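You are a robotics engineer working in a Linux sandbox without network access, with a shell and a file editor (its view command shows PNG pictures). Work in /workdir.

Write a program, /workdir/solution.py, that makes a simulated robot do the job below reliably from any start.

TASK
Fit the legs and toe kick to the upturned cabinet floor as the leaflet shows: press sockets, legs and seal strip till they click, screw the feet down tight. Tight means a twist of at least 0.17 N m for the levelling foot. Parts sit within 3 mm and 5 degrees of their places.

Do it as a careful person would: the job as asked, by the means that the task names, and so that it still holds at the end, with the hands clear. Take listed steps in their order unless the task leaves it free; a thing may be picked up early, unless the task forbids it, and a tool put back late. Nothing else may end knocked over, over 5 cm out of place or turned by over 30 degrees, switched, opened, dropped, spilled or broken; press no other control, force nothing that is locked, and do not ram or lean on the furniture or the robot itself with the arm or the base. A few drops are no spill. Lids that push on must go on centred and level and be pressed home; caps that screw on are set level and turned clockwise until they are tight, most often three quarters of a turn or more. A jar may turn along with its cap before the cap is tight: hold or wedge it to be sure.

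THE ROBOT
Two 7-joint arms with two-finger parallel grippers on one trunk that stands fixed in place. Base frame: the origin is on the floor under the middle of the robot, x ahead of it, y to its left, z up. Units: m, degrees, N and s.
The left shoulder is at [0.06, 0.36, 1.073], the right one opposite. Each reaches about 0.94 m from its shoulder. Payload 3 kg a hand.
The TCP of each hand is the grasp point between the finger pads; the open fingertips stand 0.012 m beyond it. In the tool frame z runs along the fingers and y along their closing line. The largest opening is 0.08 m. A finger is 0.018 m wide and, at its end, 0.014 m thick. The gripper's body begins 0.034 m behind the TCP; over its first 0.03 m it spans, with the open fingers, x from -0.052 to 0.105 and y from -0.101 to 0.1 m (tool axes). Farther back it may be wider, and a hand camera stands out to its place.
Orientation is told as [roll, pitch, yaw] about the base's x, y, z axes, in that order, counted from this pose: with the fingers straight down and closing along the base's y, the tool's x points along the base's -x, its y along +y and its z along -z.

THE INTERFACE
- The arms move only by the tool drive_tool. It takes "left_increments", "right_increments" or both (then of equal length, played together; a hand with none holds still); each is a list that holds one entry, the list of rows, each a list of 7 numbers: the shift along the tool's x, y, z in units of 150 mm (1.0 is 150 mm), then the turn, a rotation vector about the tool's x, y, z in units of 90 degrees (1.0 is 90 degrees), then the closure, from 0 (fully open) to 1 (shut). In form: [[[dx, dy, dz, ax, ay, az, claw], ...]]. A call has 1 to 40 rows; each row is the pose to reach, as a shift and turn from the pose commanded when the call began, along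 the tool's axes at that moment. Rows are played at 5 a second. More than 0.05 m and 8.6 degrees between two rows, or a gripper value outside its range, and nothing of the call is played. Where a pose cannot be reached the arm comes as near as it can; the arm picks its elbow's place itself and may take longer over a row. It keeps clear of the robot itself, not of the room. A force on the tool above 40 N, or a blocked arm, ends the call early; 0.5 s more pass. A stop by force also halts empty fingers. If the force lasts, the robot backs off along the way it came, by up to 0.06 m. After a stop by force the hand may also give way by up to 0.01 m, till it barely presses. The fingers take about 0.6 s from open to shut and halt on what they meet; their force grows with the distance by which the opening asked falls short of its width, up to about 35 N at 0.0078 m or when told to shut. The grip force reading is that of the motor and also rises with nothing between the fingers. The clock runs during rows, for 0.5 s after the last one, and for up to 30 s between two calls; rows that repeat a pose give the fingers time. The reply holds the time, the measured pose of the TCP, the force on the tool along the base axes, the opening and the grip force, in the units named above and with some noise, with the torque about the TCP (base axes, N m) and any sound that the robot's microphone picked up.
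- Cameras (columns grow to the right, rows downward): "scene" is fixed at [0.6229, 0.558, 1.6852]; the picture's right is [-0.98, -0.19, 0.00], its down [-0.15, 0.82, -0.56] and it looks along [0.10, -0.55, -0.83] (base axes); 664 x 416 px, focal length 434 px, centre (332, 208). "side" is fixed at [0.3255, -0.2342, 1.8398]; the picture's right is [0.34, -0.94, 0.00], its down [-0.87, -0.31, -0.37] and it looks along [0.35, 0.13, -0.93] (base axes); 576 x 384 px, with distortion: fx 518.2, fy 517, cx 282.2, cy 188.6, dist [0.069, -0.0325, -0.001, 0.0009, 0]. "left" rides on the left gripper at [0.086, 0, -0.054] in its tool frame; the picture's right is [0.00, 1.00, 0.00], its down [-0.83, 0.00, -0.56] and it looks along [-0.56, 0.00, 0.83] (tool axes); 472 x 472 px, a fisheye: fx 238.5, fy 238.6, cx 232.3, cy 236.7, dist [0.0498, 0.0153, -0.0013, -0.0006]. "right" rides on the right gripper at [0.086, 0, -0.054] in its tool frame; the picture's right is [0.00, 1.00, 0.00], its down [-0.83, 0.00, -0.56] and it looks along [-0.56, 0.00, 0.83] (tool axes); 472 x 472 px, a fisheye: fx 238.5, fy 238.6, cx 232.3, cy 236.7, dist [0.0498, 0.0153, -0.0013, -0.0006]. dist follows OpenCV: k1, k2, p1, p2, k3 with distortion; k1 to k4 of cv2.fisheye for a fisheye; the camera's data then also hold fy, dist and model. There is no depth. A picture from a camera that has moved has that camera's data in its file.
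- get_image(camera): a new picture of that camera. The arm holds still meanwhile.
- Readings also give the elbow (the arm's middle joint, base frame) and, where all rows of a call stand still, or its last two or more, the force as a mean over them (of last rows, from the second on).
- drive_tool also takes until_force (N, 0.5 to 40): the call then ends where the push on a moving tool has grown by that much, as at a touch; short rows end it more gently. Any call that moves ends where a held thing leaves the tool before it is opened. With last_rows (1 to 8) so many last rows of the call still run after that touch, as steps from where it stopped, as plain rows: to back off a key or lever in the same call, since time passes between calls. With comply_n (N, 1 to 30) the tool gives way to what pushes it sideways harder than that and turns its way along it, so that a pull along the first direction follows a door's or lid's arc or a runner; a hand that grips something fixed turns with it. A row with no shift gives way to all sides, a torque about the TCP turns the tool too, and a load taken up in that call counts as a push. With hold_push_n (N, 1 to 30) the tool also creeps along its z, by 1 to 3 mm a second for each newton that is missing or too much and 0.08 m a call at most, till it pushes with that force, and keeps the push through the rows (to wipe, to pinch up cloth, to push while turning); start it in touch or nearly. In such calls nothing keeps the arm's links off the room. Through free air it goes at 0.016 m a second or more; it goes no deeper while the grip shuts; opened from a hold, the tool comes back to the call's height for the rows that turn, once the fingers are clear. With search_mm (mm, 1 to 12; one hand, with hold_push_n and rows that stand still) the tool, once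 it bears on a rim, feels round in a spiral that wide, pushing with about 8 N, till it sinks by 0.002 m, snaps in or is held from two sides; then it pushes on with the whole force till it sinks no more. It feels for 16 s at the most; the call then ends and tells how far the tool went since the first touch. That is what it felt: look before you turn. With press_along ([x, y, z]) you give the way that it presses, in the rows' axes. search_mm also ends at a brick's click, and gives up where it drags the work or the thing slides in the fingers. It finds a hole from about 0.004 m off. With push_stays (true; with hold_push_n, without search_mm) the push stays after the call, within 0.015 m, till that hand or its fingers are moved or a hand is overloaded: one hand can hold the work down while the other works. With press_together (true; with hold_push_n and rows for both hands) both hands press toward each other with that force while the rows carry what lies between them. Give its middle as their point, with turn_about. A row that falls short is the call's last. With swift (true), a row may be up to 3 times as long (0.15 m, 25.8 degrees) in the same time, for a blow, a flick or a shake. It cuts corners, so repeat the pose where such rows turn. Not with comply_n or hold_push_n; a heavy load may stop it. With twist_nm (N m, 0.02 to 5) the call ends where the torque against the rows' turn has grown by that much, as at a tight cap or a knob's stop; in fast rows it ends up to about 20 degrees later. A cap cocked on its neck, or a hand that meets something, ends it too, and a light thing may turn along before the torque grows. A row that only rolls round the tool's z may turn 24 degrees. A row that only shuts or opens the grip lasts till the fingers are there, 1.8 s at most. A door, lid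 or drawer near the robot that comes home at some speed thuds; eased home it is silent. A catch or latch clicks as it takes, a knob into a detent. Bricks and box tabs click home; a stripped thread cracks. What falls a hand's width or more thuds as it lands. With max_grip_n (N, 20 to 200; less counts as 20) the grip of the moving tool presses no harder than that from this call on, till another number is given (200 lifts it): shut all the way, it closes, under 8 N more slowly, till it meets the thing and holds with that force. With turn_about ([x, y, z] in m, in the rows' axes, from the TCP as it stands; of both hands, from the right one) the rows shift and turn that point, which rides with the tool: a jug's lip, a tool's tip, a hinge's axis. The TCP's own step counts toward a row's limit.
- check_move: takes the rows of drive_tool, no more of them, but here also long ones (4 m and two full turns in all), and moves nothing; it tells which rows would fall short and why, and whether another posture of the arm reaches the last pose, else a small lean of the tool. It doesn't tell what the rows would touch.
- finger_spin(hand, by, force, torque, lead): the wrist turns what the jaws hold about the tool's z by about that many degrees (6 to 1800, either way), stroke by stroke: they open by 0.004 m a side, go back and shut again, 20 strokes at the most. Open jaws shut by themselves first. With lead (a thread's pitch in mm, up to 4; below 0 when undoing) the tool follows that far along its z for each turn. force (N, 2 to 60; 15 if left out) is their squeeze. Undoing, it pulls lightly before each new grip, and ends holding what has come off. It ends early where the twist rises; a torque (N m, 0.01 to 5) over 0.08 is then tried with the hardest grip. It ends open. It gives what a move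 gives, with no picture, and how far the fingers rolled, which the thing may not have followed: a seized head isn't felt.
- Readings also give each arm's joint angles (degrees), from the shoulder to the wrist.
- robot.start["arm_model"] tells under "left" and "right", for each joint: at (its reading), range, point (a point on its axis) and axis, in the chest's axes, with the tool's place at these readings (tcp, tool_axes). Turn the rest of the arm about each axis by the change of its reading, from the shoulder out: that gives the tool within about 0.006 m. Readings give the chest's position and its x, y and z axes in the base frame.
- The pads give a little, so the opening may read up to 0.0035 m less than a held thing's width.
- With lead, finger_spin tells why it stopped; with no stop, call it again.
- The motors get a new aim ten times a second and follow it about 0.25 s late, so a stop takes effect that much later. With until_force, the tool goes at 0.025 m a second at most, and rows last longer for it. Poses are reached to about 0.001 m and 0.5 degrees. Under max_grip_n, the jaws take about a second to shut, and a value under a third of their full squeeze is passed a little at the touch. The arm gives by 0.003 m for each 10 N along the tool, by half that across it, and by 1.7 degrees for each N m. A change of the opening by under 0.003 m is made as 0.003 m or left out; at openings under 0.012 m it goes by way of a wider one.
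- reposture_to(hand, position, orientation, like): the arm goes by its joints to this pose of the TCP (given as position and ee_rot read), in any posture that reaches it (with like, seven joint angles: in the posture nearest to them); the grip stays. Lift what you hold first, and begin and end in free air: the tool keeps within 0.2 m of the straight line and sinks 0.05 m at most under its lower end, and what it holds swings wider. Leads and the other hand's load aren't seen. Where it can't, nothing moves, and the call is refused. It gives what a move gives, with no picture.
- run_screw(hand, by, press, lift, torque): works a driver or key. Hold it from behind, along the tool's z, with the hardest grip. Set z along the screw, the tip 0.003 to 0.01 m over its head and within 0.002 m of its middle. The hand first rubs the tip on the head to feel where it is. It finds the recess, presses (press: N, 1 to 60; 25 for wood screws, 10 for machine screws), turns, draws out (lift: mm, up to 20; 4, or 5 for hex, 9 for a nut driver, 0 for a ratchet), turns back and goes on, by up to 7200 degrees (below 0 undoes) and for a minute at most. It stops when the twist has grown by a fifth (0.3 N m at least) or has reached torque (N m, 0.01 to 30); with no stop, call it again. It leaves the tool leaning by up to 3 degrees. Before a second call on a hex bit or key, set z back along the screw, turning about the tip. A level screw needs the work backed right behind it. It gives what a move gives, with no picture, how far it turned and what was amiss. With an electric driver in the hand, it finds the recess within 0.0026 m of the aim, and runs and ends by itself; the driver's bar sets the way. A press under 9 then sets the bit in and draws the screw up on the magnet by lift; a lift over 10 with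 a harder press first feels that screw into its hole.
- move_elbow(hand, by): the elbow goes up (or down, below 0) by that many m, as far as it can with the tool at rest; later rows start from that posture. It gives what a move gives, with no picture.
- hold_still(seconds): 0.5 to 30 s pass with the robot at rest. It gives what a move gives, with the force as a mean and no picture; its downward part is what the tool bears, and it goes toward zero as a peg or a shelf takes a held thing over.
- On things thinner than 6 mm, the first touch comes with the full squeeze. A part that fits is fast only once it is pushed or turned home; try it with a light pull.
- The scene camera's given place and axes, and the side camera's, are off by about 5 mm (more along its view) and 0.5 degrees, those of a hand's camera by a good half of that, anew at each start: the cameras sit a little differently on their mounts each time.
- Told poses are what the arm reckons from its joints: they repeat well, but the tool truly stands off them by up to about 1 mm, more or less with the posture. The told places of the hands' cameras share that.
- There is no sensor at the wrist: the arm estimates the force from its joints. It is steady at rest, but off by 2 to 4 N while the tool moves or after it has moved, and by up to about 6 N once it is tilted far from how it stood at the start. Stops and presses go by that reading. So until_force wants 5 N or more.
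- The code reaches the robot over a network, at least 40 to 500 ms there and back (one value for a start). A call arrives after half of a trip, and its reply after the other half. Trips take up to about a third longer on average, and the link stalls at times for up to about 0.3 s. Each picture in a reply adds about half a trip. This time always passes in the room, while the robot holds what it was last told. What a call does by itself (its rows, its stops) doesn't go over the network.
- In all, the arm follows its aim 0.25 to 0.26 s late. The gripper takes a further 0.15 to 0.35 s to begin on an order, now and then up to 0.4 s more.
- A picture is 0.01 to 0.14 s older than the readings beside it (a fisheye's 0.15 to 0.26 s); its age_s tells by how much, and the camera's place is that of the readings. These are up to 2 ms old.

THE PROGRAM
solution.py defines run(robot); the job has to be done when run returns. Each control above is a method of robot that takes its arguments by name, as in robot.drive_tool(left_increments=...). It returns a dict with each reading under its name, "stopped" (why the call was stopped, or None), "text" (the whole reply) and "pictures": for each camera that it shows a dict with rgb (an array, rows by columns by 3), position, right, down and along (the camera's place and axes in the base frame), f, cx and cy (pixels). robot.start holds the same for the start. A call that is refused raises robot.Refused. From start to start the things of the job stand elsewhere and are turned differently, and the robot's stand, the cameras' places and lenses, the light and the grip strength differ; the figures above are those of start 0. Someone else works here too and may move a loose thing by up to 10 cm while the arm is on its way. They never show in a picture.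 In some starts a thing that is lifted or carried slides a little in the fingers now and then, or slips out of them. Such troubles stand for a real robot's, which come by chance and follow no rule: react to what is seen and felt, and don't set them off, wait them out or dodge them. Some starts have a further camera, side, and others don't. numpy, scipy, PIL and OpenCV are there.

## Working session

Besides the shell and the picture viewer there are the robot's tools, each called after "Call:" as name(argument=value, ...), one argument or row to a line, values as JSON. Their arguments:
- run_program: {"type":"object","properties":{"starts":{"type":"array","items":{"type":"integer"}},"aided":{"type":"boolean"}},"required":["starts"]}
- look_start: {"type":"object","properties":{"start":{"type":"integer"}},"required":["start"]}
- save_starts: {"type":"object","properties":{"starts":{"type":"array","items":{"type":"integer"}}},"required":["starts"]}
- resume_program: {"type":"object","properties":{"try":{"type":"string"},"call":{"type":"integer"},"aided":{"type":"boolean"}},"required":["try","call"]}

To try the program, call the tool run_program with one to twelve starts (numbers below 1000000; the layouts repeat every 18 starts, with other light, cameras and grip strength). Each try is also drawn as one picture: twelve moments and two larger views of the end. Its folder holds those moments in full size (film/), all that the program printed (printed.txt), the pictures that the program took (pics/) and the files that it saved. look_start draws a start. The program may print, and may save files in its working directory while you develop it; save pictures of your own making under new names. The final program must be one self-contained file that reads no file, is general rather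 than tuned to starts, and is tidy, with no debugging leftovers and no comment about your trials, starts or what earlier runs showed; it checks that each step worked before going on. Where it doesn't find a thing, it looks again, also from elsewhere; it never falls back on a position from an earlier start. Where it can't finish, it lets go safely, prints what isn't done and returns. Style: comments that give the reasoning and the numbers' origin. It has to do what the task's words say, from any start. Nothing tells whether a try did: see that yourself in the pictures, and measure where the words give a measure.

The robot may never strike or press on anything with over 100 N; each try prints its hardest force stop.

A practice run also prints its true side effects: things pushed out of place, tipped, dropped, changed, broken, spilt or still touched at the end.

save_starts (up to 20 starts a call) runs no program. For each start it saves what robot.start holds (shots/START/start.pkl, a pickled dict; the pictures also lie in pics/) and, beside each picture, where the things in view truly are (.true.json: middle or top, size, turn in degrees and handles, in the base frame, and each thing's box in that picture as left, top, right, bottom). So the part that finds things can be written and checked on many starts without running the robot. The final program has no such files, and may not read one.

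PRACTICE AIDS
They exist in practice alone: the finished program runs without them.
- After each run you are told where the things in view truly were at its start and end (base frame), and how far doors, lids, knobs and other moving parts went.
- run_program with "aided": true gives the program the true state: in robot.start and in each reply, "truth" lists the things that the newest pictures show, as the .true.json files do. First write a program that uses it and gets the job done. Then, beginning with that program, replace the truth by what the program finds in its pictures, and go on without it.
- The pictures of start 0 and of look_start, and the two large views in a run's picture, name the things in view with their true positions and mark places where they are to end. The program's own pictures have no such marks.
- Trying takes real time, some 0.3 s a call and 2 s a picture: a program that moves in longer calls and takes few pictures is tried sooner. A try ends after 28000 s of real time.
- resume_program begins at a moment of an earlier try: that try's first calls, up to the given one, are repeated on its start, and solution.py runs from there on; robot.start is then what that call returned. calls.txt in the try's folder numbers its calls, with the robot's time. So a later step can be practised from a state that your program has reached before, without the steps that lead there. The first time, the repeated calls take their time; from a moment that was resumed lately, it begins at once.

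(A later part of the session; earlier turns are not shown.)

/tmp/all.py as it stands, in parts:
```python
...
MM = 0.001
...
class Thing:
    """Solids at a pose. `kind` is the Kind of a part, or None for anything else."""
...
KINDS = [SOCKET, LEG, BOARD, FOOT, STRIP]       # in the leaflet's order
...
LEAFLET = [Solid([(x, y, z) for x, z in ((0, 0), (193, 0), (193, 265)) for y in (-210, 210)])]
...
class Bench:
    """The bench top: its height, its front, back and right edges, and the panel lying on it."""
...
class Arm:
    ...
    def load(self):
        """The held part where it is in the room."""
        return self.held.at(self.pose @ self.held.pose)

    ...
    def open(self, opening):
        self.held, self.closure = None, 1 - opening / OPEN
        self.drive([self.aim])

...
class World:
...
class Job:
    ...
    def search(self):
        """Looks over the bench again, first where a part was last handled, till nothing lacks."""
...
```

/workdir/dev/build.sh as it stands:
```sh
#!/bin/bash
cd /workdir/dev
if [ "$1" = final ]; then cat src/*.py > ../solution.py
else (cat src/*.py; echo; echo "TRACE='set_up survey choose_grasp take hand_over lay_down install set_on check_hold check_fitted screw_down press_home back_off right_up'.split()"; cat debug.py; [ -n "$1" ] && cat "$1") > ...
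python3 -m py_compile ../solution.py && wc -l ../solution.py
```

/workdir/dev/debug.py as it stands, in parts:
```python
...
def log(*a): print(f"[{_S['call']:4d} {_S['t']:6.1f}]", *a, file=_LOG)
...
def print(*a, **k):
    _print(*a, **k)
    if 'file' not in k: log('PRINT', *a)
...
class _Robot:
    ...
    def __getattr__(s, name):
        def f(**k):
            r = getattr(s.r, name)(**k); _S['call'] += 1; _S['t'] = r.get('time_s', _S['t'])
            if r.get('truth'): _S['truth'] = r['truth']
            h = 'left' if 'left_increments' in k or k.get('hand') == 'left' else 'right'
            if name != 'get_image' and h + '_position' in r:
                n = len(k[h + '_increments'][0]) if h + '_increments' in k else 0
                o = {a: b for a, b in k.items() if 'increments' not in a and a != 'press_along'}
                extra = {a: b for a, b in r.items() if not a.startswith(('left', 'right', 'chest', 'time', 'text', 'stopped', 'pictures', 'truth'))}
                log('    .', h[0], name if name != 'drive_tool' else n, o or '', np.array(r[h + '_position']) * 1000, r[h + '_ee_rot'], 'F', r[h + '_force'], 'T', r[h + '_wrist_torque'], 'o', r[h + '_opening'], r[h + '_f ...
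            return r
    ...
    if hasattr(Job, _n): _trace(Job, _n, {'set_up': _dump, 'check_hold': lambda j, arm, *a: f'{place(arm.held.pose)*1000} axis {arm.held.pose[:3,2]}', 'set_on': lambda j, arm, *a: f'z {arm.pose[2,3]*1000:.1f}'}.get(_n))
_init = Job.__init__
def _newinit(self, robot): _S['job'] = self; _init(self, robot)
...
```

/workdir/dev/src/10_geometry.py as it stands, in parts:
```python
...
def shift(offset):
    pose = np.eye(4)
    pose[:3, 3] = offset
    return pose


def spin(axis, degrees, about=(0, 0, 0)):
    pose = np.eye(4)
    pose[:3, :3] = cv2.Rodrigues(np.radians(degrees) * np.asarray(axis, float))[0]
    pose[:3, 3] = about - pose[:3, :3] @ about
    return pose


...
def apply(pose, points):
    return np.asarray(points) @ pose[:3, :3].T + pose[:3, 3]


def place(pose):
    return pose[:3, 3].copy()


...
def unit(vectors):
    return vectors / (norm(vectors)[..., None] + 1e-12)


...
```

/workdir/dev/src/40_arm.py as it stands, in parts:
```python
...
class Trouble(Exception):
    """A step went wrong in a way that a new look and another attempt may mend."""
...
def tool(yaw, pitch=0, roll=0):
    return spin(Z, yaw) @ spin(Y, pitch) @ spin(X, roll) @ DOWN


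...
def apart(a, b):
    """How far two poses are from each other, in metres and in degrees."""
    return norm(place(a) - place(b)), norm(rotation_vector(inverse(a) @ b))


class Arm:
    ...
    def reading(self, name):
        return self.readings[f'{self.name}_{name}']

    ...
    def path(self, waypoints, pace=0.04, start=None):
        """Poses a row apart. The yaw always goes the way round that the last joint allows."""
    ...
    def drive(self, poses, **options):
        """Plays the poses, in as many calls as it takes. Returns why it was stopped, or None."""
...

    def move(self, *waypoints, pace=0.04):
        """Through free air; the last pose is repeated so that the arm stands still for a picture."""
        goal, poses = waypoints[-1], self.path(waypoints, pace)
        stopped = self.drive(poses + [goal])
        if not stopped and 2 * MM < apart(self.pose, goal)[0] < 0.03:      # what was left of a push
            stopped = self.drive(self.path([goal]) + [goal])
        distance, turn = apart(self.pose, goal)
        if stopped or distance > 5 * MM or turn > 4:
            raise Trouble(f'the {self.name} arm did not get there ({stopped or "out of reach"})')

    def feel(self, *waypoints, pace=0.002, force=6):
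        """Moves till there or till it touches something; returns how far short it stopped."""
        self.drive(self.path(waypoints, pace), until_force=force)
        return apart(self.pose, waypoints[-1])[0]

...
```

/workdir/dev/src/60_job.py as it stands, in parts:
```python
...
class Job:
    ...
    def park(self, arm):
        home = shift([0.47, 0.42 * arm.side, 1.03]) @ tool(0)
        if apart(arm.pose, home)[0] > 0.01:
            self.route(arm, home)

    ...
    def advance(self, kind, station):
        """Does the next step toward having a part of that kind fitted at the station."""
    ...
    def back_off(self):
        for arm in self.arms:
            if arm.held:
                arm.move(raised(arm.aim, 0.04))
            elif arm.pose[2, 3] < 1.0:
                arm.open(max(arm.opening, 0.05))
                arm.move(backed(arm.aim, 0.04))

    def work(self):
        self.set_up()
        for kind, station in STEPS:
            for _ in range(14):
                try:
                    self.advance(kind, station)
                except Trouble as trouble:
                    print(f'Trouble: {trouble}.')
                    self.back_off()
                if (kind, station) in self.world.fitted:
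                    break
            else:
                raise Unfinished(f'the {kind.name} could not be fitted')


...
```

```bash
cd /workdir/dev; W=260 ./C 024_start4 165 207 | grep -v "fit \|look" | head -70
```

```text
[ 165 317.9] . l 17 [ 468.8 420.7 1029.2] [-0.2, -0.1, 0.0] F [-0.5, 0.2, -0.7] T [-0.06, -0.1, -0.12] o 0.0445 0.0 J [-138 31 131 146 -27 59 12] 
[ 165 317.9] > check_hold right
[ 166 317.9] < check_hold None 0.0s [ 0.14 -0.78 52.71] axis [-0. 0. -1.]
[ 166 317.9] > install right 1 [ 771.88 -180. 799.31] lean [0.02 0.01] yaw 59.7 0
[ 166 317.9] > set_on right 1 [ 771.88 -180. 799.31] lean [0.02 0.01] yaw 59.7
[ 167 321.2] . r 11 [ 772.1 -180.7 832.8] [0.1, -0.2, 59.8] F [-1.2, 1.8, 0.1] T [-0.15, -0.2, 0.3] o 0.0319 49.4 J [ 43 59 -41 77 41 59 -65] 
[ 168 321.2] > check_hold right View
[ 168 321.2] < check_hold None 0.2s [-0.41 -0.66 52.6 ] axis [ 0. 0. -1.]
[ 169 325.9] . r 18 {'until_force': 6} [ 772.1 -179.6 799.5] [-0.3, -0.1, 59.9] F [1.7, 0.4, 5.2] T [0.1, -0.08, 0.23] o 0.0319 49.0 J [ 42 62 -40 76 43 57 -66] 
[ 169 325.9] < set_on [ 771.91 -180.1 799.69] lean [-0.11 0.1 ] yaw 59.8 0.4s z 799.5
[ 169 325.9] > press_home right [ 771.91 -180.1 799.69] lean [-0.11 0.1 ] yaw 59.8
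[ 170 328.6] . r 10 {'hold_push_n': 30} [ 772.7 -179.1 798. ] [-0.4, -0.2, 59.9] F [5.6, 1.2, 29.8] T [0.06, 0.47, 0.26] o 0.0319 48.8 J [ 42 63 -40 75 43 57 -66] {'heard': 'snap'} 
[ 171 330.3] . r 5 {'hold_push_n': 2} [ 772.8 -179. 798. ] [-0.3, 0.0, 59.9] F [6.4, -0.2, 3.4] T [0.21, 0.01, 0.29] o 0.0319 48.7 J [ 42 62 -40 76 42 57 -65] 
[ 172 332.6] . r 1 [ 772.9 -179. 797.9] [-0.2, 0.0, 59.9] F [0.4, -1.0, 3.2] T [0.12, 0.12, 0.27] o 0.046 0.0 J [ 42 63 -40 75 42 57 -65] 
[ 173 334.2] . r 5 [ 772.3 -179.9 860.5] [0.1, 0.3, 59.8] F [0.9, 0.3, -1.6] T [0.03, -0.02, 0.04] o 0.046 0.2 J [ 43 56 -41 77 39 62 -64] 
[ 174 335.3] . r 2 [ 772.7 -178.3 858.1] [-0.2, -0.1, 59.8] F [0.2, -0.8, -1.7] T [0.22, -0.04, 0.11] o 0.046 0.1 J [ 43 56 -41 77 39 61 -64] 
[ 174 335.3] > check_fitted right leg 1
[ 175 335.3] > choose_grasp list function 2
[ 175 335.3] < choose_grasp Grasp(left leg [733.78 130.48 736.8 ] [719.91 146.24 740.55] lean [0. 0.] yaw -48.6 cost 11) 0.5s 
[ 175 335.3] > take Grasp(left leg [733.78 130.48 736.8 ] [719.91 146.24 740.55] lean [0. 0.] yaw -48.6 cost 11)
[ 176 339.4] . r 13 [ 470. -420. 1029.] [0.2, 0.0, 0.3] F [0.2, 1.6, -0.6] T [-0.07, 0.02, 0.09] o 0.046 0.0 J [ 111 37 -123 144 35 63 -36] 
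[ 177 342.7] . l 13 [718.7 146.5 799.5] [0.1, 0.2, -48.6] F [-1.4, 1.6, 0.6] T [-0.12, -0.08, -0.07] o 0.0445 0.1 J [-130 -55 140 89 42 51 -53] 
[ 179 344.1] . l 2 [717.5 147.6 785.4] [0.2, 0.1, -49.1] F [-1.3, 1.4, 1.1] T [-0.1, -0.22, 0.04] o 0.0445 0.0 J [-130 -57 141 89 43 50 -54] 
[ 180 346.7] . l 10 {'until_force': 7} [718. 147.5 739.8] [0.2, 0.1, -49.1] F [-0.1, 1.0, 1.2] T [-0.09, -0.01, 0.04] o 0.0445 0.1 J [-130 -63 141 86 48 49 -56] 
[ 181 348.7] . l 2 {'max_grip_n': 200} [718.1 147.5 740.1] [-0.1, -0.1, -49.1] F [-0.6, 1.3, 0.8] T [-0.08, 0.09, -0.05] o 0.0304 49.2 J [-130 -63 141 86 48 49 -56] 
[ 182 350.1] . l 4 [717.6 147.2 775.3] [-0.1, -0.1, -49.1] F [-0.4, 1.4, -0.9] T [-0.23, 0.04, -0.14] o 0.0304 48.8 J [-129 -59 139 88 47 51 -56] 
[ 182 350.1] > check_hold left
[ 183 350.1] < check_hold None 0.0s [15.73 0.52 3.66] axis [-1. -0. -0.]
[ 183 350.1] > hand_over left [686.33 -8.17 856.14] lean [-44.99 0. ] yaw -89.8 Grasp(right leg [686.8 -25.79 868.6 ] [686.8 -36.92 879.74] lean [44.99 -0. ] yaw 90.0 cost 0)
[ 184 353.6] . l 12 [686.6 -8. 856.2] [-0.2, -44.9, -89.5] F [1.1, 2.5, -0.8] T [-0.32, 0.31, 0.02] o 0.0304 48.9 J [-125 -51 140 92 92 64 -119] 
[ 184 353.6] > check_hold left
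[ 185 353.6] < check_hold None 0.0s [15.66 0.05 3.62] axis [-1. 0.01 0. ]
[ 186 354.9] . l 2 [686.7 -7.8 856. ] [0.1, -45.3, -90.1] F [1.0, 2.8, -0.6] T [-0.3, 0.3, 0.1] o 0.0304 48.7 J [-126 -51 140 92 92 64 -120] 
[ 187 358.9] . r 17 [ 686.9 -115. 956.6] [0.0, -44.8, 90.1] F [-0.2, -1.6, -1.0] T [0.26, 0.05, 0.12] o 0.046 0.1 J [ 138 -50 -116 108 2 37 -83] 
[ 188 360.2] . r 3 [687.4 -72.7 914.7] [0.1, -44.8, 90.1] F [-1.1, 0.1, 0.7] T [0.02, -0.04, -0.04] o 0.046 0.0 J [ 146 -54 -120 106 -1 32 -81] 
[ 190 361.5] . r 2 [688. -62.9 907.6] [0.3, -45.3, 89.8] F [-0.8, -1.4, 2.2] T [-0.07, 0.02, 0.01] o 0.046 0.3 J [ 148 -56 -120 105 -1 31 -81] 
[ 191 364.0] . r 9 {'until_force': 7} [687.2 -34.5 878.9] [0.4, -45.3, 89.8] F [-0.3, -1.4, 2.9] T [-0.07, 0.04, 0.24] o 0.046 0.0 J [ 153 -58 -124 102 -1 28 -81] 
[ 192 366.0] . r 2 {'max_grip_n': 200} [687.2 -34.2 879. ] [0.9, -45.2, 89.9] F [-1.0, 0.0, 3.4] T [-0.32, 0.18, 0.32] o 0.0319 49.5 J [ 153 -58 -124 102 -1 29 -81] 
[ 193 367.1] . l 1 [686.3 -7.6 855.9] [0.0, -45.3, -90.4] F [1.2, 2.7, 0.4] T [-0.2, 0.12, -0.04] o 0.0445 0.0 J [-126 -51 140 92 92 65 -120] 
[ 194 368.6] . l 4 [686.6 34.9 898.1] [0.0, -45.3, -90.4] F [0.5, 2.3, 1.3] T [-0.24, 0.06, 0.04] o 0.0445 0.0 J [-125 -46 136 97 88 68 -120] 
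[ 195 372.6] . l 17 [ 468.8 420.5 1029.9] [0.1, -0.1, 0.2] F [-0.7, -0.4, 0.0] T [0.1, -0.17, 0.21] o 0.0445 0.1 J [-76 -46 62 144 43 68 -42] 
[ 195 372.6] > check_hold right
[ 196 372.6] < check_hold None 0.0s [-0.11 -0.85 52.62] axis [ 0. 0. -1.]
[ 196 372.6] > install right 2 [642.17 9.39 799.22] lean [0. 0.08] yaw 74.8 0
[ 196 372.6] > set_on right 2 [642.17 9.39 799.22] lean [0. 0.08] yaw 74.8
[ 197 375.6] . r 10 [642.4 9. 833.8] [0.0, -0.1, 74.8] F [-0.1, -2.0, 0.7] T [0.18, -0.06, 0.19] o 0.0319 49.5 J [ 163 -72 -111 89 -70 70 -10] 
[ 198 375.6] > check_hold right View
[ 198 375.6] < check_hold None 0.0s [ 0.42 -1.3 52.56] axis [-0. 0. -1.]
[ 199 380.4] . r 19 {'until_force': 6} [642.1 10.5 799.1] [0.1, -0.1, 74.8] F [-1.5, -1.0, 4.4] T [0.13, 0.0, 0.15] o 0.0319 49.2 J [ 164 -76 -112 87 -74 70 -9] 
[ 199 380.4] < set_on [641.55 9.93 798.79] lean [0.18 0.15] yaw 74.8 0.2s z 799.1
[ 199 380.4] > press_home right [641.55 9.93 798.79] lean [0.18 0.15] yaw 74.8
[ 200 383.1] . r 10 {'hold_push_n': 30} [642. 10.6 798.1] [0.1, -0.5, 74.8] F [0.1, -1.4, 31.0] T [0.08, 0.35, 0.19] o 0.0319 49.2 J [ 164 -76 -112 88 -74 69 -9] {'heard': 'snap'} 
[ 201 384.8] . r 5 {'hold_push_n': 2} [642.1 10.7 798.1] [0.1, -0.3, 74.8] F [0.4, -1.1, 1.3] T [0.22, 0.07, 0.16] o 0.0319 49.2 J [ 164 -76 -112 87 -74 69 -9] 
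[ 202 386.0] . r 1 [642.1 10.7 798.2] [0.1, -0.2, 74.8] F [0.1, -0.6, 1.1] T [0.08, 0.06, 0.12] o 0.046 0.1 J [ 164 -76 -112 87 -74 69 -9] 
[ 203 387.5] . r 4 [642. 10. 858.4] [0.1, -0.3, 74.8] F [0.6, -0.1, -1.9] T [-0.08, -0.05, 0.07] o 0.046 0.1 J [ 162 -72 -108 89 -71 73 -10] 
[ 203 387.5] > check_fitted right leg 2
[ 204 387.5] > choose_grasp list function 3
[ 204 387.5] < choose_grasp Grasp(left leg [873.41 307.04 736.8 ] [854.16 297.85 740.54] lean [ 2.15 -4.51] yaw 25.5 cost 39) 1.2s 
[ 204 387.5] > take Grasp(left leg [873.41 307.04 736.8 ] [854.16 297.85 740.54] lean [ 2.15 -4.51] yaw 25.5 cost 39)
[ 205 391.0] . r 15 [ 568.1 -172.4 931.5] [0.0, -0.2, 43.0] F [0.5, 0.9, -0.3] T [0.03, -0.02, 0.12] o 0.046 0.0 J [124 -59 -94 123 -65 71 18] {'the right forearm leant on something, up to 108 N': '', 'hardest press of base, trunk or arm so far': '37 N', 'stop
[ 205 391.0] PRINT Trouble: the right arm did not get there ( 7 (right hand): the arm was blocked (forearm on something outside); the commanded pose is now the measured one).
[ 205 391.0] > back_off
[ 206 392.2] . r 1 [ 567.6 -172.2 931.6] [0.0, -0.2, 43.0] F [0.5, -0.2, -0.4] T [0.11, 0.02, 0.13] o 0.0502 0.2 J [123 -59 -94 123 -65 71 18] {'the right forearm leant on something, up to 23 N': '', 'hardest press of base, trunk or arm so far': '37 N', 'stops
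[ 207 393.2] . r 2 [ 567.3 -172.8 937.2] [-0.1, -0.2, 43.0] F [0.1, 0.9, 0.7] T [0.04, -0.04, 0.17] o 0.0502 0.1 J [123 -59 -93 123 -65 71 18] {'the right forearm leant on something, up to 26 N': '', 'hardest press of base, trunk or arm so far': '37 N', 'stops
[ 207 393.2] Traceback (most recent call last):
[ 207 393.2] END cpu 43.09436266
```

```bash
cd /workdir/dev; W=260 ./C 024_start7 120 141 | grep -v "fit \|look" | head -50
```

```text
[ 120 230.1] < check_hold None 0.0s [ 4.36 0.54 33.25] axis [-0.18 -0. -0.98]
[ 120 230.1] > install left 3 [ 642.3 -180.6 762.1] lean [-7.21 -7.08] yaw -45.1 0
[ 120 230.1] > set_on left 3 [ 642.3 -180.6 762.1] lean [-7.21 -7.08] yaw -45.1
[ 121 234.9] . l 19 [ 640.5 -181.1 782.8] [-0.3, -10.3, -45.2] F [-2.1, 0.3, -0.1] T [-0.14, -0.22, 0.36] o 0.0405 36.2 J [40 63 5 66 -5 41 0] 
[ 122 234.9] > check_hold left View
[ 122 234.9] < check_hold None 0.0s [ 4.67 0.81 33.17] axis [-0.18 -0. -0.98]
[ 123 238.5] . l 12 {'until_force': 6} [ 641.4 -181. 762.7] [-0.3, -10.2, -45.2] F [0.5, -0.4, -0.7] T [0.07, -0.19, 0.24] o 0.0405 36.1 J [40 66 5 64 -6 41 0] STOP  12 (left hand): touch
[ 123 238.5] < set_on [ 642.92 -180.56 762.06] lean [-7.24 -7.13] yaw -45.1 0.2s z 763.4
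[ 123 238.5] > press_home left [ 642.92 -180.56 762.06] lean [-7.24 -7.13] yaw -45.1
[ 124 241.2] . l 10 {'hold_push_n': 30} [ 641.2 -181.1 761.5] [-0.1, -11.1, -45.3] F [-2.7, 2.8, 30.7] T [0.12, -0.04, 0.28] o 0.0405 36.2 J [40 65 5 65 -6 39 0] {'heard': 'snap'} 
[ 125 242.8] . l 5 {'hold_push_n': 2} [ 641.4 -181.2 761.5] [-0.1, -10.7, -45.3] F [-1.1, 1.9, 2.1] T [-0.2, -0.41, 0.25] o 0.0405 35.8 J [40 65 5 64 -6 40 0] 
[ 126 243.8] . l 1 [ 641.3 -180.4 759.6] [0.0, -10.2, -44.8] F [-0.2, 1.6, -0.4] T [-0.13, -0.27, 0.31] o 0.0545 0.1 J [40 66 5 64 -6 40 0] 
[ 127 245.5] . l 5 [ 633.6 -173.4 818.7] [0.0, -10.2, -44.8] F [1.1, 0.8, 0.2] T [-0.1, -0.08, 0.1] o 0.0545 0.1 J [39 56 5 72 -6 42 1] 
[ 127 245.5] > check_fitted left socket 3
[ 128 245.5] > choose_grasp list function 0
[ 128 245.5] < choose_grasp Grasp(right leg [560.32 222.16 736.8 ] [539.36 223.46 740.55] lean [0. 0.] yaw -3.6 cost 23) 6.6s 
[ 128 245.5] > take Grasp(right leg [560.32 222.16 736.8 ] [539.36 223.46 740.55] lean [0. 0.] yaw -3.6 cost 23)
[ 129 256.9] . l 19 [ 471.4 419.6 1030.2] [0.3, 0.0, -0.4] F [-0.7, 1.1, -0.6] T [-0.29, -0.14, 0.16] o 0.0545 0.1 J [ 5 -21 -13 146 -6 54 -4] 
[ 130 258.0] . l 2 [ 468.2 419.5 1029.8] [-0.4, 0.1, 0.1] F [1.2, 0.4, -0.1] T [-0.29, 0.1, 0.17] o 0.0545 0.1 J [ 5 -21 -13 147 -5 54 -4] 
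[ 131 262.6] . r 20 [538.9 224.6 801.8] [0.2, 0.3, -3.5] F [1.1, 0.1, -1.2] T [0.09, 0.11, 0.09] o 0.0462 0.0 J [ 36 60 22 69 -22 55 64] 
[ 133 264.1] . r 2 [539.1 225.8 786.4] [0.2, 0.3, -3.5] F [0.7, 0.6, 1.5] T [-0.02, 0.09, 0.0] o 0.0462 0.0 J [ 37 62 21 67 -22 55 64] 
[ 134 266.7] . r 10 {'until_force': 7} [539.2 225.7 741. ] [-0.2, 0.1, -4.0] F [-0.9, 0.0, 0.4] T [0.15, -0.07, 0.13] o 0.0462 0.1 J [ 38 67 19 64 -23 53 64] 
[ 135 268.1] . r 2 {'max_grip_n': 200} [539.3 225.6 741.1] [-0.2, 0.0, -4.0] F [-1.0, 0.1, 0.8] T [0.13, -0.1, 0.14] o 0.0305 35.6 J [ 38 67 19 64 -23 52 64] 
[ 136 269.7] . r 4 [539.1 225.2 775.9] [-0.2, 0.1, -4.0] F [0.0, -0.7, -0.5] T [0.05, 0.09, -0.01] o 0.0305 36.7 J [ 38 63 20 67 -22 54 64] 
[ 136 269.7] > check_hold right
[ 137 269.7] < check_hold None 0.0s [15.85 -0.17 3.75] axis [-1. -0. -0.]
[ 137 269.7] > hand_over right [ 688.57 -163.02 854.8 ] lean [50. 0.] yaw 90.2 Grasp(left leg [ 688.8 -146.56 868.6 ] [ 688.8 -135.97 880.2 ] lean [-50. -0.] yaw -90.0 cost 0)
[ 138 275.1] . r 19 [ 677.7 -131.4 850.2] [6.8, -45.7, 80.9] F [-1.2, -1.5, 2.3] T [-0.17, -0.03, 0.0] o 0.0305 36.2 J [-46 71 65 108 -26 32 -67] {'the right forearm leant on something, up to 37 N': '', 'stops so far': 1} STOP  18 (right hand): the arm was blo
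[ 138 275.1] PRINT Trouble: the right arm did not get there ( 18 (right hand): the arm was blocked; the commanded pose is now the measured one).
[ 138 275.1] > back_off
[ 139 276.3] . r 3 [ 677.2 -130.9 890.3] [6.9, -45.7, 80.8] F [-1.0, -0.2, 1.9] T [-0.11, -0.03, 0.13] o 0.0305 36.9 J [-48 68 69 110 -24 35 -65] {'stops so far': 1} 
[ 139 276.3] > hand_over right [ 688.57 -163.02 854.8 ] lean [50. 0.] yaw 90.2 Grasp(left leg [ 688.8 -146.56 868.6 ] [ 688.8 -135.97 880.2 ] lean [-50. -0.] yaw -90.0 cost 0)
[ 140 277.6] . r 5 [ 679.3 -134.8 883.4] [4.9, -46.0, 83.5] F [-1.3, 0.3, 1.1] T [-0.03, -0.01, 0.18] o 0.0305 36.8 J [-48 69 68 109 -25 35 -68] {'the right forearm leant on something, up to 30 N': '', 'stops so far': 2} STOP  2 (right hand): the arm was block
[ 140 277.6] PRINT Trouble: the right arm did not get there ( 2 (right hand): the arm was blocked; the commanded pose is now the measured one).
[ 140 277.6] > back_off
[ 141 278.6] . r 3 [ 678. -133.8 886. ] [4.9, -46.0, 83.6] F [-2.0, -1.2, 0.8] T [0.03, -0.07, 0.02] o 0.0305 35.9 J [-48 68 68 109 -25 35 -68] {'the right forearm leant on something, up to 36 N': '', 'hardest press of base, trunk or arm so far': '31 N', 'stop
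[ 141 278.6] Traceback (most recent call last):
[ 141 278.6] END cpu 41.993896333
```

View /workdir/runs/024_start4/film.png

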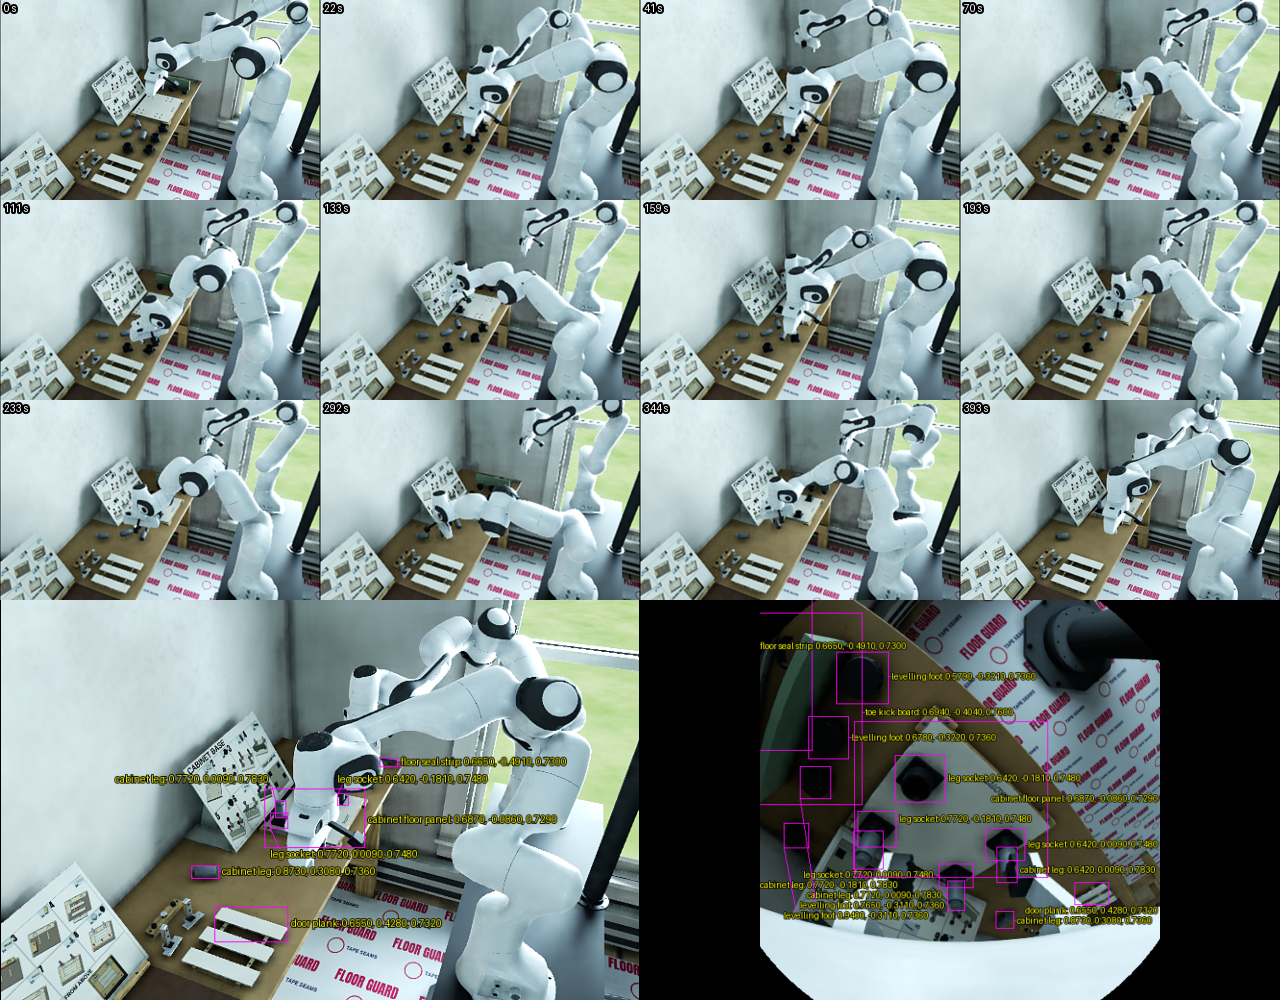

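```bash
cd /workdir/dev; ls ../shots | head -30; python3 -c "
import pickle,pprint
s=pickle.load(open('../shots/0/start.pkl','rb'))
pprint.pprint(s['arm_model'],width=200)
print([k for k in s])
"; grep -h "leant" ../runs/024_start4/log.txt | cut -c1-600; cat ../runs/024_start4/printed.txt | tail -5; head -5 ../runs/024_start4/calls.txt | cut -c1-300
```

```text
0
1
10
11
12
13
14
15
16
17
2
3
4
5
6
7
8
9
{'left': {'at': [28.73, -6.88, 4.73, 128.69, 0.6, 58.14, 33.1],
          'axis': [[0.0, 0.0, -1.0], [0.4806, 0.8769, 0.0], [0.1051, -0.0576, -0.9928], [0.5508, 0.8346, 0.0099], [-0.712, 0.4636, 0.5274], [0.5462, 0.8377, 0.001], [-0.001, -0.0005, 1.0]],
          'point': [[0.06, 0.36, 0.0], [0.06, 0.36, 0.0], [0.0268, 0.3782, 0.3137], [0.0951, 0.333, 0.3236], [0.4044, 0.1304, 0.1912], [0.4044, 0.1304, 0.1912], [0.4783, 0.0824, 0.0842]],
          'range': [[-164.0, 164.0], [-99.0, 99.0], [-164.0, 164.0], [6.0, 174.0], [-164.0, 164.0], [-33.0, 179.0], [-209.0, 119.0]],
          'slides': [False, False, False, False, False, False, False],
          'tcp': [0.4784, 0.0825, -0.0158],
          'tool_axes': [[-1.0, 0.0001, -0.001], [0.0001, 1.0, 0.0005], [0.001, 0.0005, -1.0]]},
 'right': {'at': [5.63, -26.7, 4.43, 147.25, 2.31, 59.27, 8.5],
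           'axis': [[0.0, 0.0, 1.0], [-0.0981, 0.9952, 0.0], [-0.4471, -0.0441, 0.8934], [-0.1665, 0.9854, -0.0347], [0.8515, 0.126, -0.509], [-0.1464, 0.9892, -0.0001], [0.0023, 0.0003, -1.0]],
           'point': [[0.06, -0.36, 0.0], [0.06, -0.36, 0.0], [-0.0813, -0.3739, 0.2823], [-0.0088, -0.3604, 0.3193], [0.3592, -0.3026, 0.1948], [0.3592, -0.3026, 0.1948], [0.4465, -0.2897, 0.088]],
           'range': [[-164.0, 164.0], [-99.0, 99.0], [-164.0, 164.0], [6.0, 174.0], [-164.0, 164.0], [-33.0, 179.0], [-209.0, 119.0]],
           'slides': [False, False, False, False, False, False, False],
           'tcp': [0.4467, -0.2896, -0.012],
           'tool_axes': [[-1.0, 0.0014, -0.0023], [0.0014, 1.0, 0.0003], [0.0023, 0.0003, -1.0]]}}
['stopped', 'text', 'time_s', 'left_position', 'left_ee_rot', 'left_force', 'left_wrist_torque', 'left_opening', 'left_finger_force', 'left_joint angles', 'left_elbow', 'right_position', 'right_ee_rot', 'right_force', 'right_wrist_torque', 'right_opening', 'right_finger_force', 'right_joint angles', 'right_elbow', 'chest position', 'chest axes', 'pictures', 'arm_model']
[ 205  391.0]     . r 15  [ 568.1 -172.4  931.5] [0.0, -0.2, 43.0] F [0.5, 0.9, -0.3] T [0.03, -0.02, 0.12] o 0.046 0.0 J [124 -59 -94 123 -65  71  18] {'the right forearm leant on something, up to 108 N': '', 'hardest press of base, trunk or arm so far': '37 N', 'stops so far': 1} STOP stopped in row 7 (right hand): the arm was blocked (forearm on something outside); the commanded pose is now t
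[ 206  392.2]     . r 1  [ 567.6 -172.2  931.6] [0.0, -0.2, 43.0] F [0.5, -0.2, -0.4] T [0.11, 0.02, 0.13] o 0.0502 0.2 J [123 -59 -94 123 -65  71  18] {'the right forearm leant on something, up to 23 N': '', 'hardest press of base, trunk or arm so far': '37 N', 'stops so far': 1} 
[ 207  393.2]     . r 2  [ 567.3 -172.8  937.2] [-0.1, -0.2, 43.0] F [0.1, 0.9, 0.7] T [0.04, -0.04, 0.17] o 0.0502 0.1 J [123 -59 -93 123 -65  71  18] {'the right forearm leant on something, up to 26 N': '', 'hardest press of base, trunk or arm so far': '37 N', 'stops so far': 2} STOP stopped in row 2 (right hand): the arm was blocked (forearm on something outside); the commanded pose is now t
    ~~~~~~~~^^^^^^^^^^^^^^^^^^^^^^^
  File "solution.py", line 826, in move
    raise Trouble(f'the {self.name} arm did not get there ({stopped or "out of reach"})')
<run_path>.Trouble: the right arm did not get there (stopped in row 2 (right hand): the arm was blocked (forearm on something outside); the commanded pose is now the measured one)

1 2.0 s drive_tool
2 4.0 s drive_tool
3 4.2 s get_image
4 7.3 s drive_tool
5 7.5 s get_image
```

```bash
cd /workdir/dev; cat > kin.py <<'EOF'
import pickle, numpy as np, re, sys
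exec(open('/workdir/dev/src/10_geometry.py').read())
np.set_printoptions(precision=3, suppress=True, linewidth=200)
S=pickle.load(open('/workdir/shots/0/start.pkl','rb'))
def fk(name,q,S=S):
    m=S['arm_model'][name]; T=shift(S['chest position']); pts=[]
    for a,p,at,qi in zip(m['axis'],m['point'],m['at'],q):
        pts.append(apply(T,p)); T=T@spin(unit(np.array(a)),qi-at,np.array(p))
    t=np.eye(4); t[:3,:3]=np.array(m['tool_axes']).T; t[:3,3]=m['tcp']
    return np.array(pts),T@t
def swivel(name,q):
    pts,T=fk(name,q); s,e,w=pts[0],pts[3],pts[4]
    u=unit(w-s); up=unit(Z-u*(u@Z)); out=np.cross(u,up)*(1 if name=='right' else -1)
    return np.degrees(np.arctan2((e-s)@out,(e-s)@up))
if __name__=='__main__':
    for line in open(sys.argv[1]):
        m=re.search(r'\[ *(\d+) .*?\. ([lr]) .*J \[([^\]]*)\]',line)
        if m:
            name={'l':'left','r':'right'}[m[2]]; q=np.array(m[3].split(),float)
            pts,T=fk(name,q)
            if name==sys.argv[2]: print(m[1],q.astype(int),'elbow',pts[3],'wrist',pts[4],'tcp',place(T),'swivel %.0f'%swivel(name,q), 'LEANT' if 'leant' in line else '')
EOF
python3 kin.py ../runs/024_start4/log.txt right | awk 'NR%2==0 || /LEANT/'; python3 kin.py ../runs/024_start7/log.txt right | tail -14
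```

```text
4 [16 39 18 86 -7 65 34] elbow [ 0.303 -0.264  1.269] wrist [ 0.605 -0.056  1.128] tcp [ 0.641 -0.007  0.912] swivel 11 
8 [13 35  9 99  5 50 67] elbow [ 0.299 -0.292  1.285] wrist [ 0.606 -0.158  1.081] tcp [ 0.666 -0.105  0.87 ] swivel 5 
12 [  4  35  23 100 -25  57 -30] elbow [ 0.301 -0.311  1.288] wrist [ 0.593 -0.137  1.093] tcp [ 0.65  -0.118  0.876] swivel 13 
16 [  7  41  17 112 -23  30  -5] elbow [ 0.322 -0.304  1.26 ] wrist [ 0.541 -0.163  0.966] tcp [ 0.61  -0.106  0.76 ] swivel 11 
18 [  7  40  18 113 -22  31  -5] elbow [ 0.318 -0.303  1.265] wrist [ 0.535 -0.156  0.972] tcp [ 0.6   -0.099  0.764] swivel 12 
20 [-13  19  11 104  -4  67  -1] elbow [ 0.238 -0.385  1.346] wrist [ 0.606 -0.393  1.208] tcp [ 0.658 -0.393  0.989] swivel 4 
24 [-19  34  19  83 -22  68 -69] elbow [ 0.297 -0.413  1.291] wrist [ 0.679 -0.417  1.202] tcp [ 0.758 -0.443  0.993] swivel 11 
66 [ 17  50  31  90 -32  49 -34] elbow [ 0.322 -0.235  1.222] wrist [0.527 0.034 1.023] tcp [0.572 0.11  0.816] swivel 23 
69 [ 19  57  28  87 -34  45 -33] elbow [ 0.335 -0.224  1.184] wrist [0.531 0.031 0.959] tcp [0.573 0.107 0.752] swivel 24 
71 [ 18  53  30  89 -32  47 -34] elbow [ 0.328 -0.229  1.206] wrist [0.526 0.036 0.995] tcp [0.568 0.114 0.788] swivel 24 
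75 [ -2  57  21  77 -24  50 -35] elbow [ 0.368 -0.341  1.181] wrist [ 0.693 -0.225  0.993] tcp [ 0.774 -0.189  0.786] swivel 18 
78 [ -1  60  21  76 -24  48 -35] elbow [ 0.373 -0.336  1.164] wrist [ 0.689 -0.215  0.966] tcp [ 0.769 -0.174  0.759] swivel 18 
80 [ -1  60  20  76 -24  48 -35] elbow [ 0.373 -0.337  1.164] wrist [ 0.69  -0.222  0.963] tcp [ 0.77  -0.185  0.757] swivel 17 
83 [-23 -21  15 146   6  54 -13] elbow [ 0.032 -0.325  1.397] wrist [ 0.386 -0.396  1.241] tcp [ 0.473 -0.416  1.034] swivel -6 
128 [  -6   35   26  103   47   42 -110] elbow [ 0.304 -0.349  1.289] wrist [ 0.607 -0.208  1.082] tcp [ 0.69  -0.082  0.915] swivel 15 
131 [  -4   42   29  100   50   38 -114] elbow [ 0.327 -0.339  1.26 ] wrist [ 0.605 -0.167  1.041] tcp [ 0.683 -0.033  0.878] swivel 19 
137 [ 33  64 -11  53  13  59 -23] elbow [ 0.336 -0.199  1.139] wrist [ 0.68  -0.035  1.042] tcp [0.775 0.011 0.844] swivel -10 
140 [ 33  68 -10  53  13  55 -23] elbow [ 0.339 -0.196  1.116] wrist [ 0.674 -0.032  0.993] tcp [0.768 0.015 0.794] swivel -9 
142 [ 33  68 -10  52  13  56 -23] elbow [ 0.339 -0.196  1.116] wrist [ 0.675 -0.03   0.999] tcp [0.769 0.018 0.8  ] swivel -9 
145 [ 23 -23 -30 146 -14  56   3] elbow [ 0.023 -0.421  1.392] wrist [ 0.384 -0.421  1.237] tcp [ 0.468 -0.417  1.029] swivel 13 
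157 [  34   28  -24  103   65   61 -116] elbow [ 0.257 -0.268  1.317] wrist [ 0.606 -0.225  1.143] tcp [ 0.685 -0.112  0.965] swivel -11 
160 [  35   35  -20  101   76   56 -122] elbow [ 0.277 -0.243  1.288] wrist [ 0.605 -0.177  1.082] tcp [ 0.686 -0.059  0.909] swivel -11 
162 [  36   39  -18   98   79   54 -123] elbow [ 0.285 -0.228  1.269] wrist [ 0.605 -0.145  1.057] tcp [ 0.685 -0.025  0.884] swivel -11 
169 [ 42  62 -40  76  43  57 -66] elbow [ 0.325 -0.193  1.166] wrist [ 0.684 -0.174  1.008] tcp [ 0.772 -0.182  0.802] swivel -35 
171 [ 42  62 -40  76  42  57 -65] elbow [ 0.325 -0.193  1.166] wrist [ 0.684 -0.174  1.008] tcp [ 0.772 -0.185  0.802] swivel -35 
173 [ 43  56 -41  77  39  62 -64] elbow [ 0.314 -0.197  1.198] wrist [ 0.684 -0.171  1.069] tcp [ 0.768 -0.176  0.861] swivel -33 
176 [ 111   37 -123  144   35   63  -36] elbow [ 0.069 -0.191  1.353] wrist [ 0.4   -0.369  1.239] tcp [ 0.473 -0.419  1.032] swivel -34 
188 [ 146  -54 -120  106   -1   32  -81] elbow [ 0.332 -0.457  1.225] wrist [ 0.599 -0.228  1.051] tcp [ 0.684 -0.073  0.913] swivel 45 
191 [ 153  -58 -124  102   -1   28  -81] elbow [ 0.352 -0.432  1.201] wrist [ 0.604 -0.195  1.016] tcp [ 0.692 -0.04   0.879] swivel 45 
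197 [ 163  -72 -111   89  -70   70  -10] elbow [ 0.379 -0.377  1.143] wrist [ 0.605 -0.073  1.04 ] tcp [0.641 0.009 0.833] swivel 63 
200 [ 164  -76 -112   88  -74   69   -9] elbow [ 0.383 -0.373  1.12 ] wrist [ 0.603 -0.069  1.004] tcp [0.638 0.013 0.798] swivel 65 
202 [ 164  -76 -112   87  -74   69   -9] elbow [ 0.383 -0.373  1.12 ] wrist [ 0.608 -0.072  1.007] tcp [0.646 0.009 0.8  ] swivel 65 
205 [124 -59 -94 123 -65  71  18] elbow [ 0.281 -0.541  1.231] wrist [ 0.525 -0.248  1.137] tcp [ 0.567 -0.171  0.929] swivel 60 LEANT
206 [123 -59 -94 123 -65  71  18] elbow [ 0.278 -0.545  1.231] wrist [ 0.527 -0.256  1.137] tcp [ 0.57  -0.18   0.929] swivel 60 LEANT
207 [123 -59 -93 123 -65  71  18] elbow [ 0.278 -0.544  1.232] wrist [ 0.525 -0.252  1.144] tcp [ 0.57  -0.175  0.937] swivel 60 LEANT
78 [  5  58  12  76 -15  46   5] elbow [ 0.368 -0.316  1.172] wrist [ 0.69  -0.214  0.971] tcp [ 0.777 -0.182  0.767] swivel 10 
79 [  5  58  12  76 -15  46   5] elbow [ 0.368 -0.316  1.172] wrist [ 0.69  -0.214  0.971] tcp [ 0.777 -0.182  0.767] swivel 10 
80 [  5  58  12  76 -14  47   6] elbow [ 0.368 -0.316  1.172] wrist [ 0.69  -0.214  0.971] tcp [ 0.773 -0.182  0.765] swivel 10 
81 [  4  52  13  79 -14  51   5] elbow [ 0.356 -0.321  1.204] wrist [ 0.688 -0.216  1.022] tcp [ 0.769 -0.187  0.814] swivel 10 
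83 [-15 -20   7 146   3  54 -10] elbow [ 0.032 -0.342  1.398] wrist [ 0.386 -0.401  1.238] tcp [ 0.473 -0.417  1.031] swivel -3 
131 [ 36  60  22  69 -22  55  64] elbow [ 0.294 -0.152  1.165] wrist [0.495 0.147 1.008] tcp [0.536 0.226 0.801] swivel 19 
133 [ 37  62  21  67 -22  55  64] elbow [ 0.294 -0.147  1.153] wrist [0.496 0.15  0.995] tcp [0.538 0.227 0.788] swivel 19 
134 [ 38  67  19  64 -23  53  64] elbow [ 0.297 -0.141  1.125] wrist [0.501 0.146 0.951] tcp [0.545 0.219 0.743] swivel 18 
135 [ 38  67  19  64 -23  52  64] elbow [ 0.297 -0.141  1.125] wrist [0.501 0.146 0.951] tcp [0.547 0.222 0.744] swivel 18 
136 [ 38  63  20  67 -22  54  64] elbow [ 0.292 -0.143  1.147] wrist [0.491 0.152 0.981] tcp [0.533 0.228 0.774] swivel 18 
138 [-46  71  65 108 -26  32 -67] elbow [ 0.329 -0.531  1.143] wrist [ 0.595 -0.297  0.974] tcp [ 0.679 -0.13   0.848] swivel 61 LEANT
139 [-48  68  69 110 -24  35 -65] elbow [ 0.321 -0.534  1.164] wrist [ 0.592 -0.293  1.015] tcp [ 0.671 -0.122  0.891] swivel 61 
140 [-48  69  68 109 -25  35 -68] elbow [ 0.322 -0.536  1.157] wrist [ 0.596 -0.301  1.004] tcp [ 0.676 -0.132  0.879] swivel 61 LEANT
141 [-48  68  68 109 -25  35 -68] elbow [ 0.321 -0.535  1.163] wrist [ 0.597 -0.302  1.01 ] tcp [ 0.679 -0.134  0.884] swivel 60 LEANT
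```

```bash
cd /workdir/dev; python3 - <<'EOF'
import re
p='src/40_arm.py'; s=open(p).read()
old=s[s.index("    def move(self, *waypoints"):s.index("    def feel(self")]
new='''    def raise_elbow(self):
        """Left to itself the elbow wanders sideways, and the right one has a wall beside it.
        Joints 2 and 3 tell how far the arm's plane leans from the upright."""
        second, third = np.sin(np.radians(self.reading('joint angles')[1:3]))
        if abs(second * third) > np.sin(np.radians(15)):
            self.readings.update(self.robot.move_elbow(hand=self.name, by=0.3))

    def move(self, *waypoints, pace=0.04):
        """Through free air, a few rows at a time so as to mind the elbow. The last pose is
        repeated, so that the arm stands still for a picture."""
        goal = waypoints[-1]
        poses, stopped = self.path(waypoints, pace) + [goal], None
        while poses and not stopped:
            self.raise_elbow()
            count = 6 if len(poses) > 8 else 8
            stopped, poses = self.drive(poses[:count]), poses[count:]
        if not stopped and 2 * MM < apart(self.pose, goal)[0] < 0.03:      # what was left of a push
            stopped = self.drive(self.path([goal]) + [goal])
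        distance, turn = apart(self.pose, goal)
        if stopped or distance > 5 * MM or turn > 4:
            raise Trouble(f'the {self.name} arm did not get there ({stopped or "out of reach"})')

'''
s=s.replace(old,new); open(p,'w').write(s)
p='src/60_job.py'; s=open(p).read()
s=s.replace("home = shift([0.47, 0.42 * arm.side, 1.03]) @ tool(0)","home = shift([0.60, 0.56, 1.02] if arm is self.left else [0.64, -0.43, 1.03]) @ tool(0)")
s=s.replace('''            for _ in range(14):
                try:
                    self.advance(kind, station)
                except Trouble as trouble:
                    print(f'Trouble: {trouble}.')
                    self.back_off()
                if (kind, station) in self.world.fitted:
                    break
''','''            for _ in range(14):
                if (kind, station) in self.world.fitted:
                    break
                try:
                    self.advance(kind, station)
                except Trouble as trouble:
                    print(f'Trouble: {trouble}.')
                    self.back_off()
''')
open(p,'w').write(s)
p='debug.py'; s=open(p).read()
s=s.replace("""'J', np.array(r[h + '_joint angles']).round().astype(int),""","""'J', np.array(r[h + '_joint angles']).round().astype(int), 'Ey', round(r[h + '_elbow'][1], 2), 'sw', round(np.degrees(np.arcsin(np.prod(np.sin(np.radians(r[h + '_joint angles'][1:3])))))),""")
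s=s.replace("_init = Job.__init__","""_K = {k.name: k for k in KINDS}
def _state(job):
    w = job.world; th = lambda t: t and (t.kind.name, t.pose)
    return dict(bench=dict(vars(w.bench)), leaflet=w.leaflet.pose, clutter=w.clutter, loose=[th(t) for t in w.loose], fitted={(k.name, st): t.pose for (k, st), t in w.fitted.items()},
                arms=[dict(mount=a.mount, drift=a.drift, held=th(a.held), pinch=a.pinch, aim=a.aim, closure=a.closure) for a in job.arms], last_seen=job.last_seen, pic=_S['pic'], call=_S['call'])
def _restore(job, d):
    th = lambda t: t and _K[t[0]].at(t[1])
    b = Bench.__new__(Bench); vars(b).update(d['bench']); w = job.world = World(b, Thing(LEAFLET, d['leaflet']))
    w.clutter = d['clutter']; w.loose = [th(t) for t in d['loose']]; w.fitted = {(_K[k], st): _K[k].at(p) for (k, st), p in d['fitted'].items()}
    for a, e in zip(job.arms, d['arms']): vars(a).update(e); a.held = th(e['held'])
    job.last_seen = d['last_seen']; _S['pic'] = d['pic']; _S['call'] = d['call']
_advance = Job.advance
def _newadvance(self, kind, station):
    pickle.dump(_state(self), open(f"s{_S['call']}.pkl", 'wb')); log('ADVANCE', kind.name, station); return _advance(self, kind, station)
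Job.advance = _newadvance
_init = Job.__init__""")
open(p,'w').write(s)
EOF
cat > resume.sh <<'EOF'
#!/bin/bash
# resume.sh 025_start4 CALL [extra.py] : builds a solution that restores the job's state at that call
cd /workdir/dev
python3 - "$1" "$2" > /tmp/resume_extra.py <<'PY'
import sys,glob,base64,zlib
d=open(glob.glob(f'/workdir/runs/{sys.argv[1]}*/s{sys.argv[2]}.pkl')[0],'rb').read()
print("import base64,zlib\nJob.set_up=lambda job:_restore(job,pickle.loads(zlib.decompress(base64.b64decode(%r))))"%base64.b64encode(zlib.compress(d)).decode())
PY
[ -n "$3" ] && cat "$3" >> /tmp/resume_extra.py
./build.sh /tmp/resume_extra.py
EOF
chmod +x resume.sh; ./build.sh
```

```text
1661 ../solution.py
```

Call:
run_program(
  starts=[4],
  aided=true,
)

```text
start 4: the program ran to its end; ended at 1550 s after 852 calls; force stops 0; side effects: none; picture: runs/025_start4/film.png
truly, at the start (base frame, m): toe kick board middle [0.694, -0.404, 0.76], turned 178.0 degrees; leg socket middle [0.689, 0.338, 0.74], turned 41.0 degrees; leg socket middle [0.57, 0.112, 0.74], turned 34.0 degrees; leg socket middle [0.579, 0.207, 0.74], turned 27.0 degrees; leg socket middle [0.572, 0.306, 0.74], turned 163.0 degrees; cabinet leg middle [0.731, 0.132, 0.736], turned -48.0 degrees; cabinet leg middle [0.873, 0.308, 0.736], turned 26.0 degrees; cabinet leg middle [0.755, 0.226, 0.736], turned -128.0 degrees; cabinet leg middle [0.654, 0.209, 0.736], turned -79.0 degrees; levelling foot middle [0.579, -0.321, 0.736], turned 86.0 degrees; levelling foot middle [0.678, -0.322, 0.736], turned -97.0 degrees; levelling foot middle [0.765, -0.311, 0.736], turned -94.0 degrees; levelling foot middle [0.94, -0.311, 0.736], turned -102.0 degrees; floor seal strip middle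 [0.665, -0.491, 0.73], turned 8.0 degrees; door plank middle [0.655, 0.428, 0.732], turned 0.0 degrees
truly, at the end (base frame, m): toe kick board middle [0.631, -0.086, 0.778], turned -90.0 degrees; leg socket middle [0.644, 0.01, 0.748], turned 0.0 degrees; leg socket middle [0.773, -0.181, 0.748], turned 0.0 degrees; leg socket middle [0.643, -0.18, 0.748], turned -1.0 degrees; leg socket middle [0.774, 0.009, 0.748], turned 180.0 degrees; cabinet leg middle [0.644, 0.01, 0.783], turned 75.0 degrees; cabinet leg middle [0.643, -0.18, 0.783], turned 60.0 degrees; cabinet leg middle [0.773, -0.181, 0.783], turned 61.0 degrees; cabinet leg middle [0.774, 0.009, 0.783], turned 45.0 degrees; levelling foot middle [0.644, 0.01, 0.824], turned -139.0 degrees; levelling foot middle [0.774, 0.009, 0.824], turned -51.0 degrees; levelling foot middle [0.773, -0.181, 0.824], turned 27.0 degrees; levelling foot middle [0.643, -0.18, 0.824], turned 154.0 degrees; floor seal strip middle [0.606, -0.086, 0.819], turned 90.0 degrees; door plank middle [0.655, 0.578, 0.732], turned 0.0 degrees; door plank middle [0.655, 0.503, 0.732], turned 0.0 degrees
Trouble: the toe kick does not slide down the legs.
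The toe kick does not sit right.
Trouble: the foot is not where it was.
The seal strip does not sit right.
```

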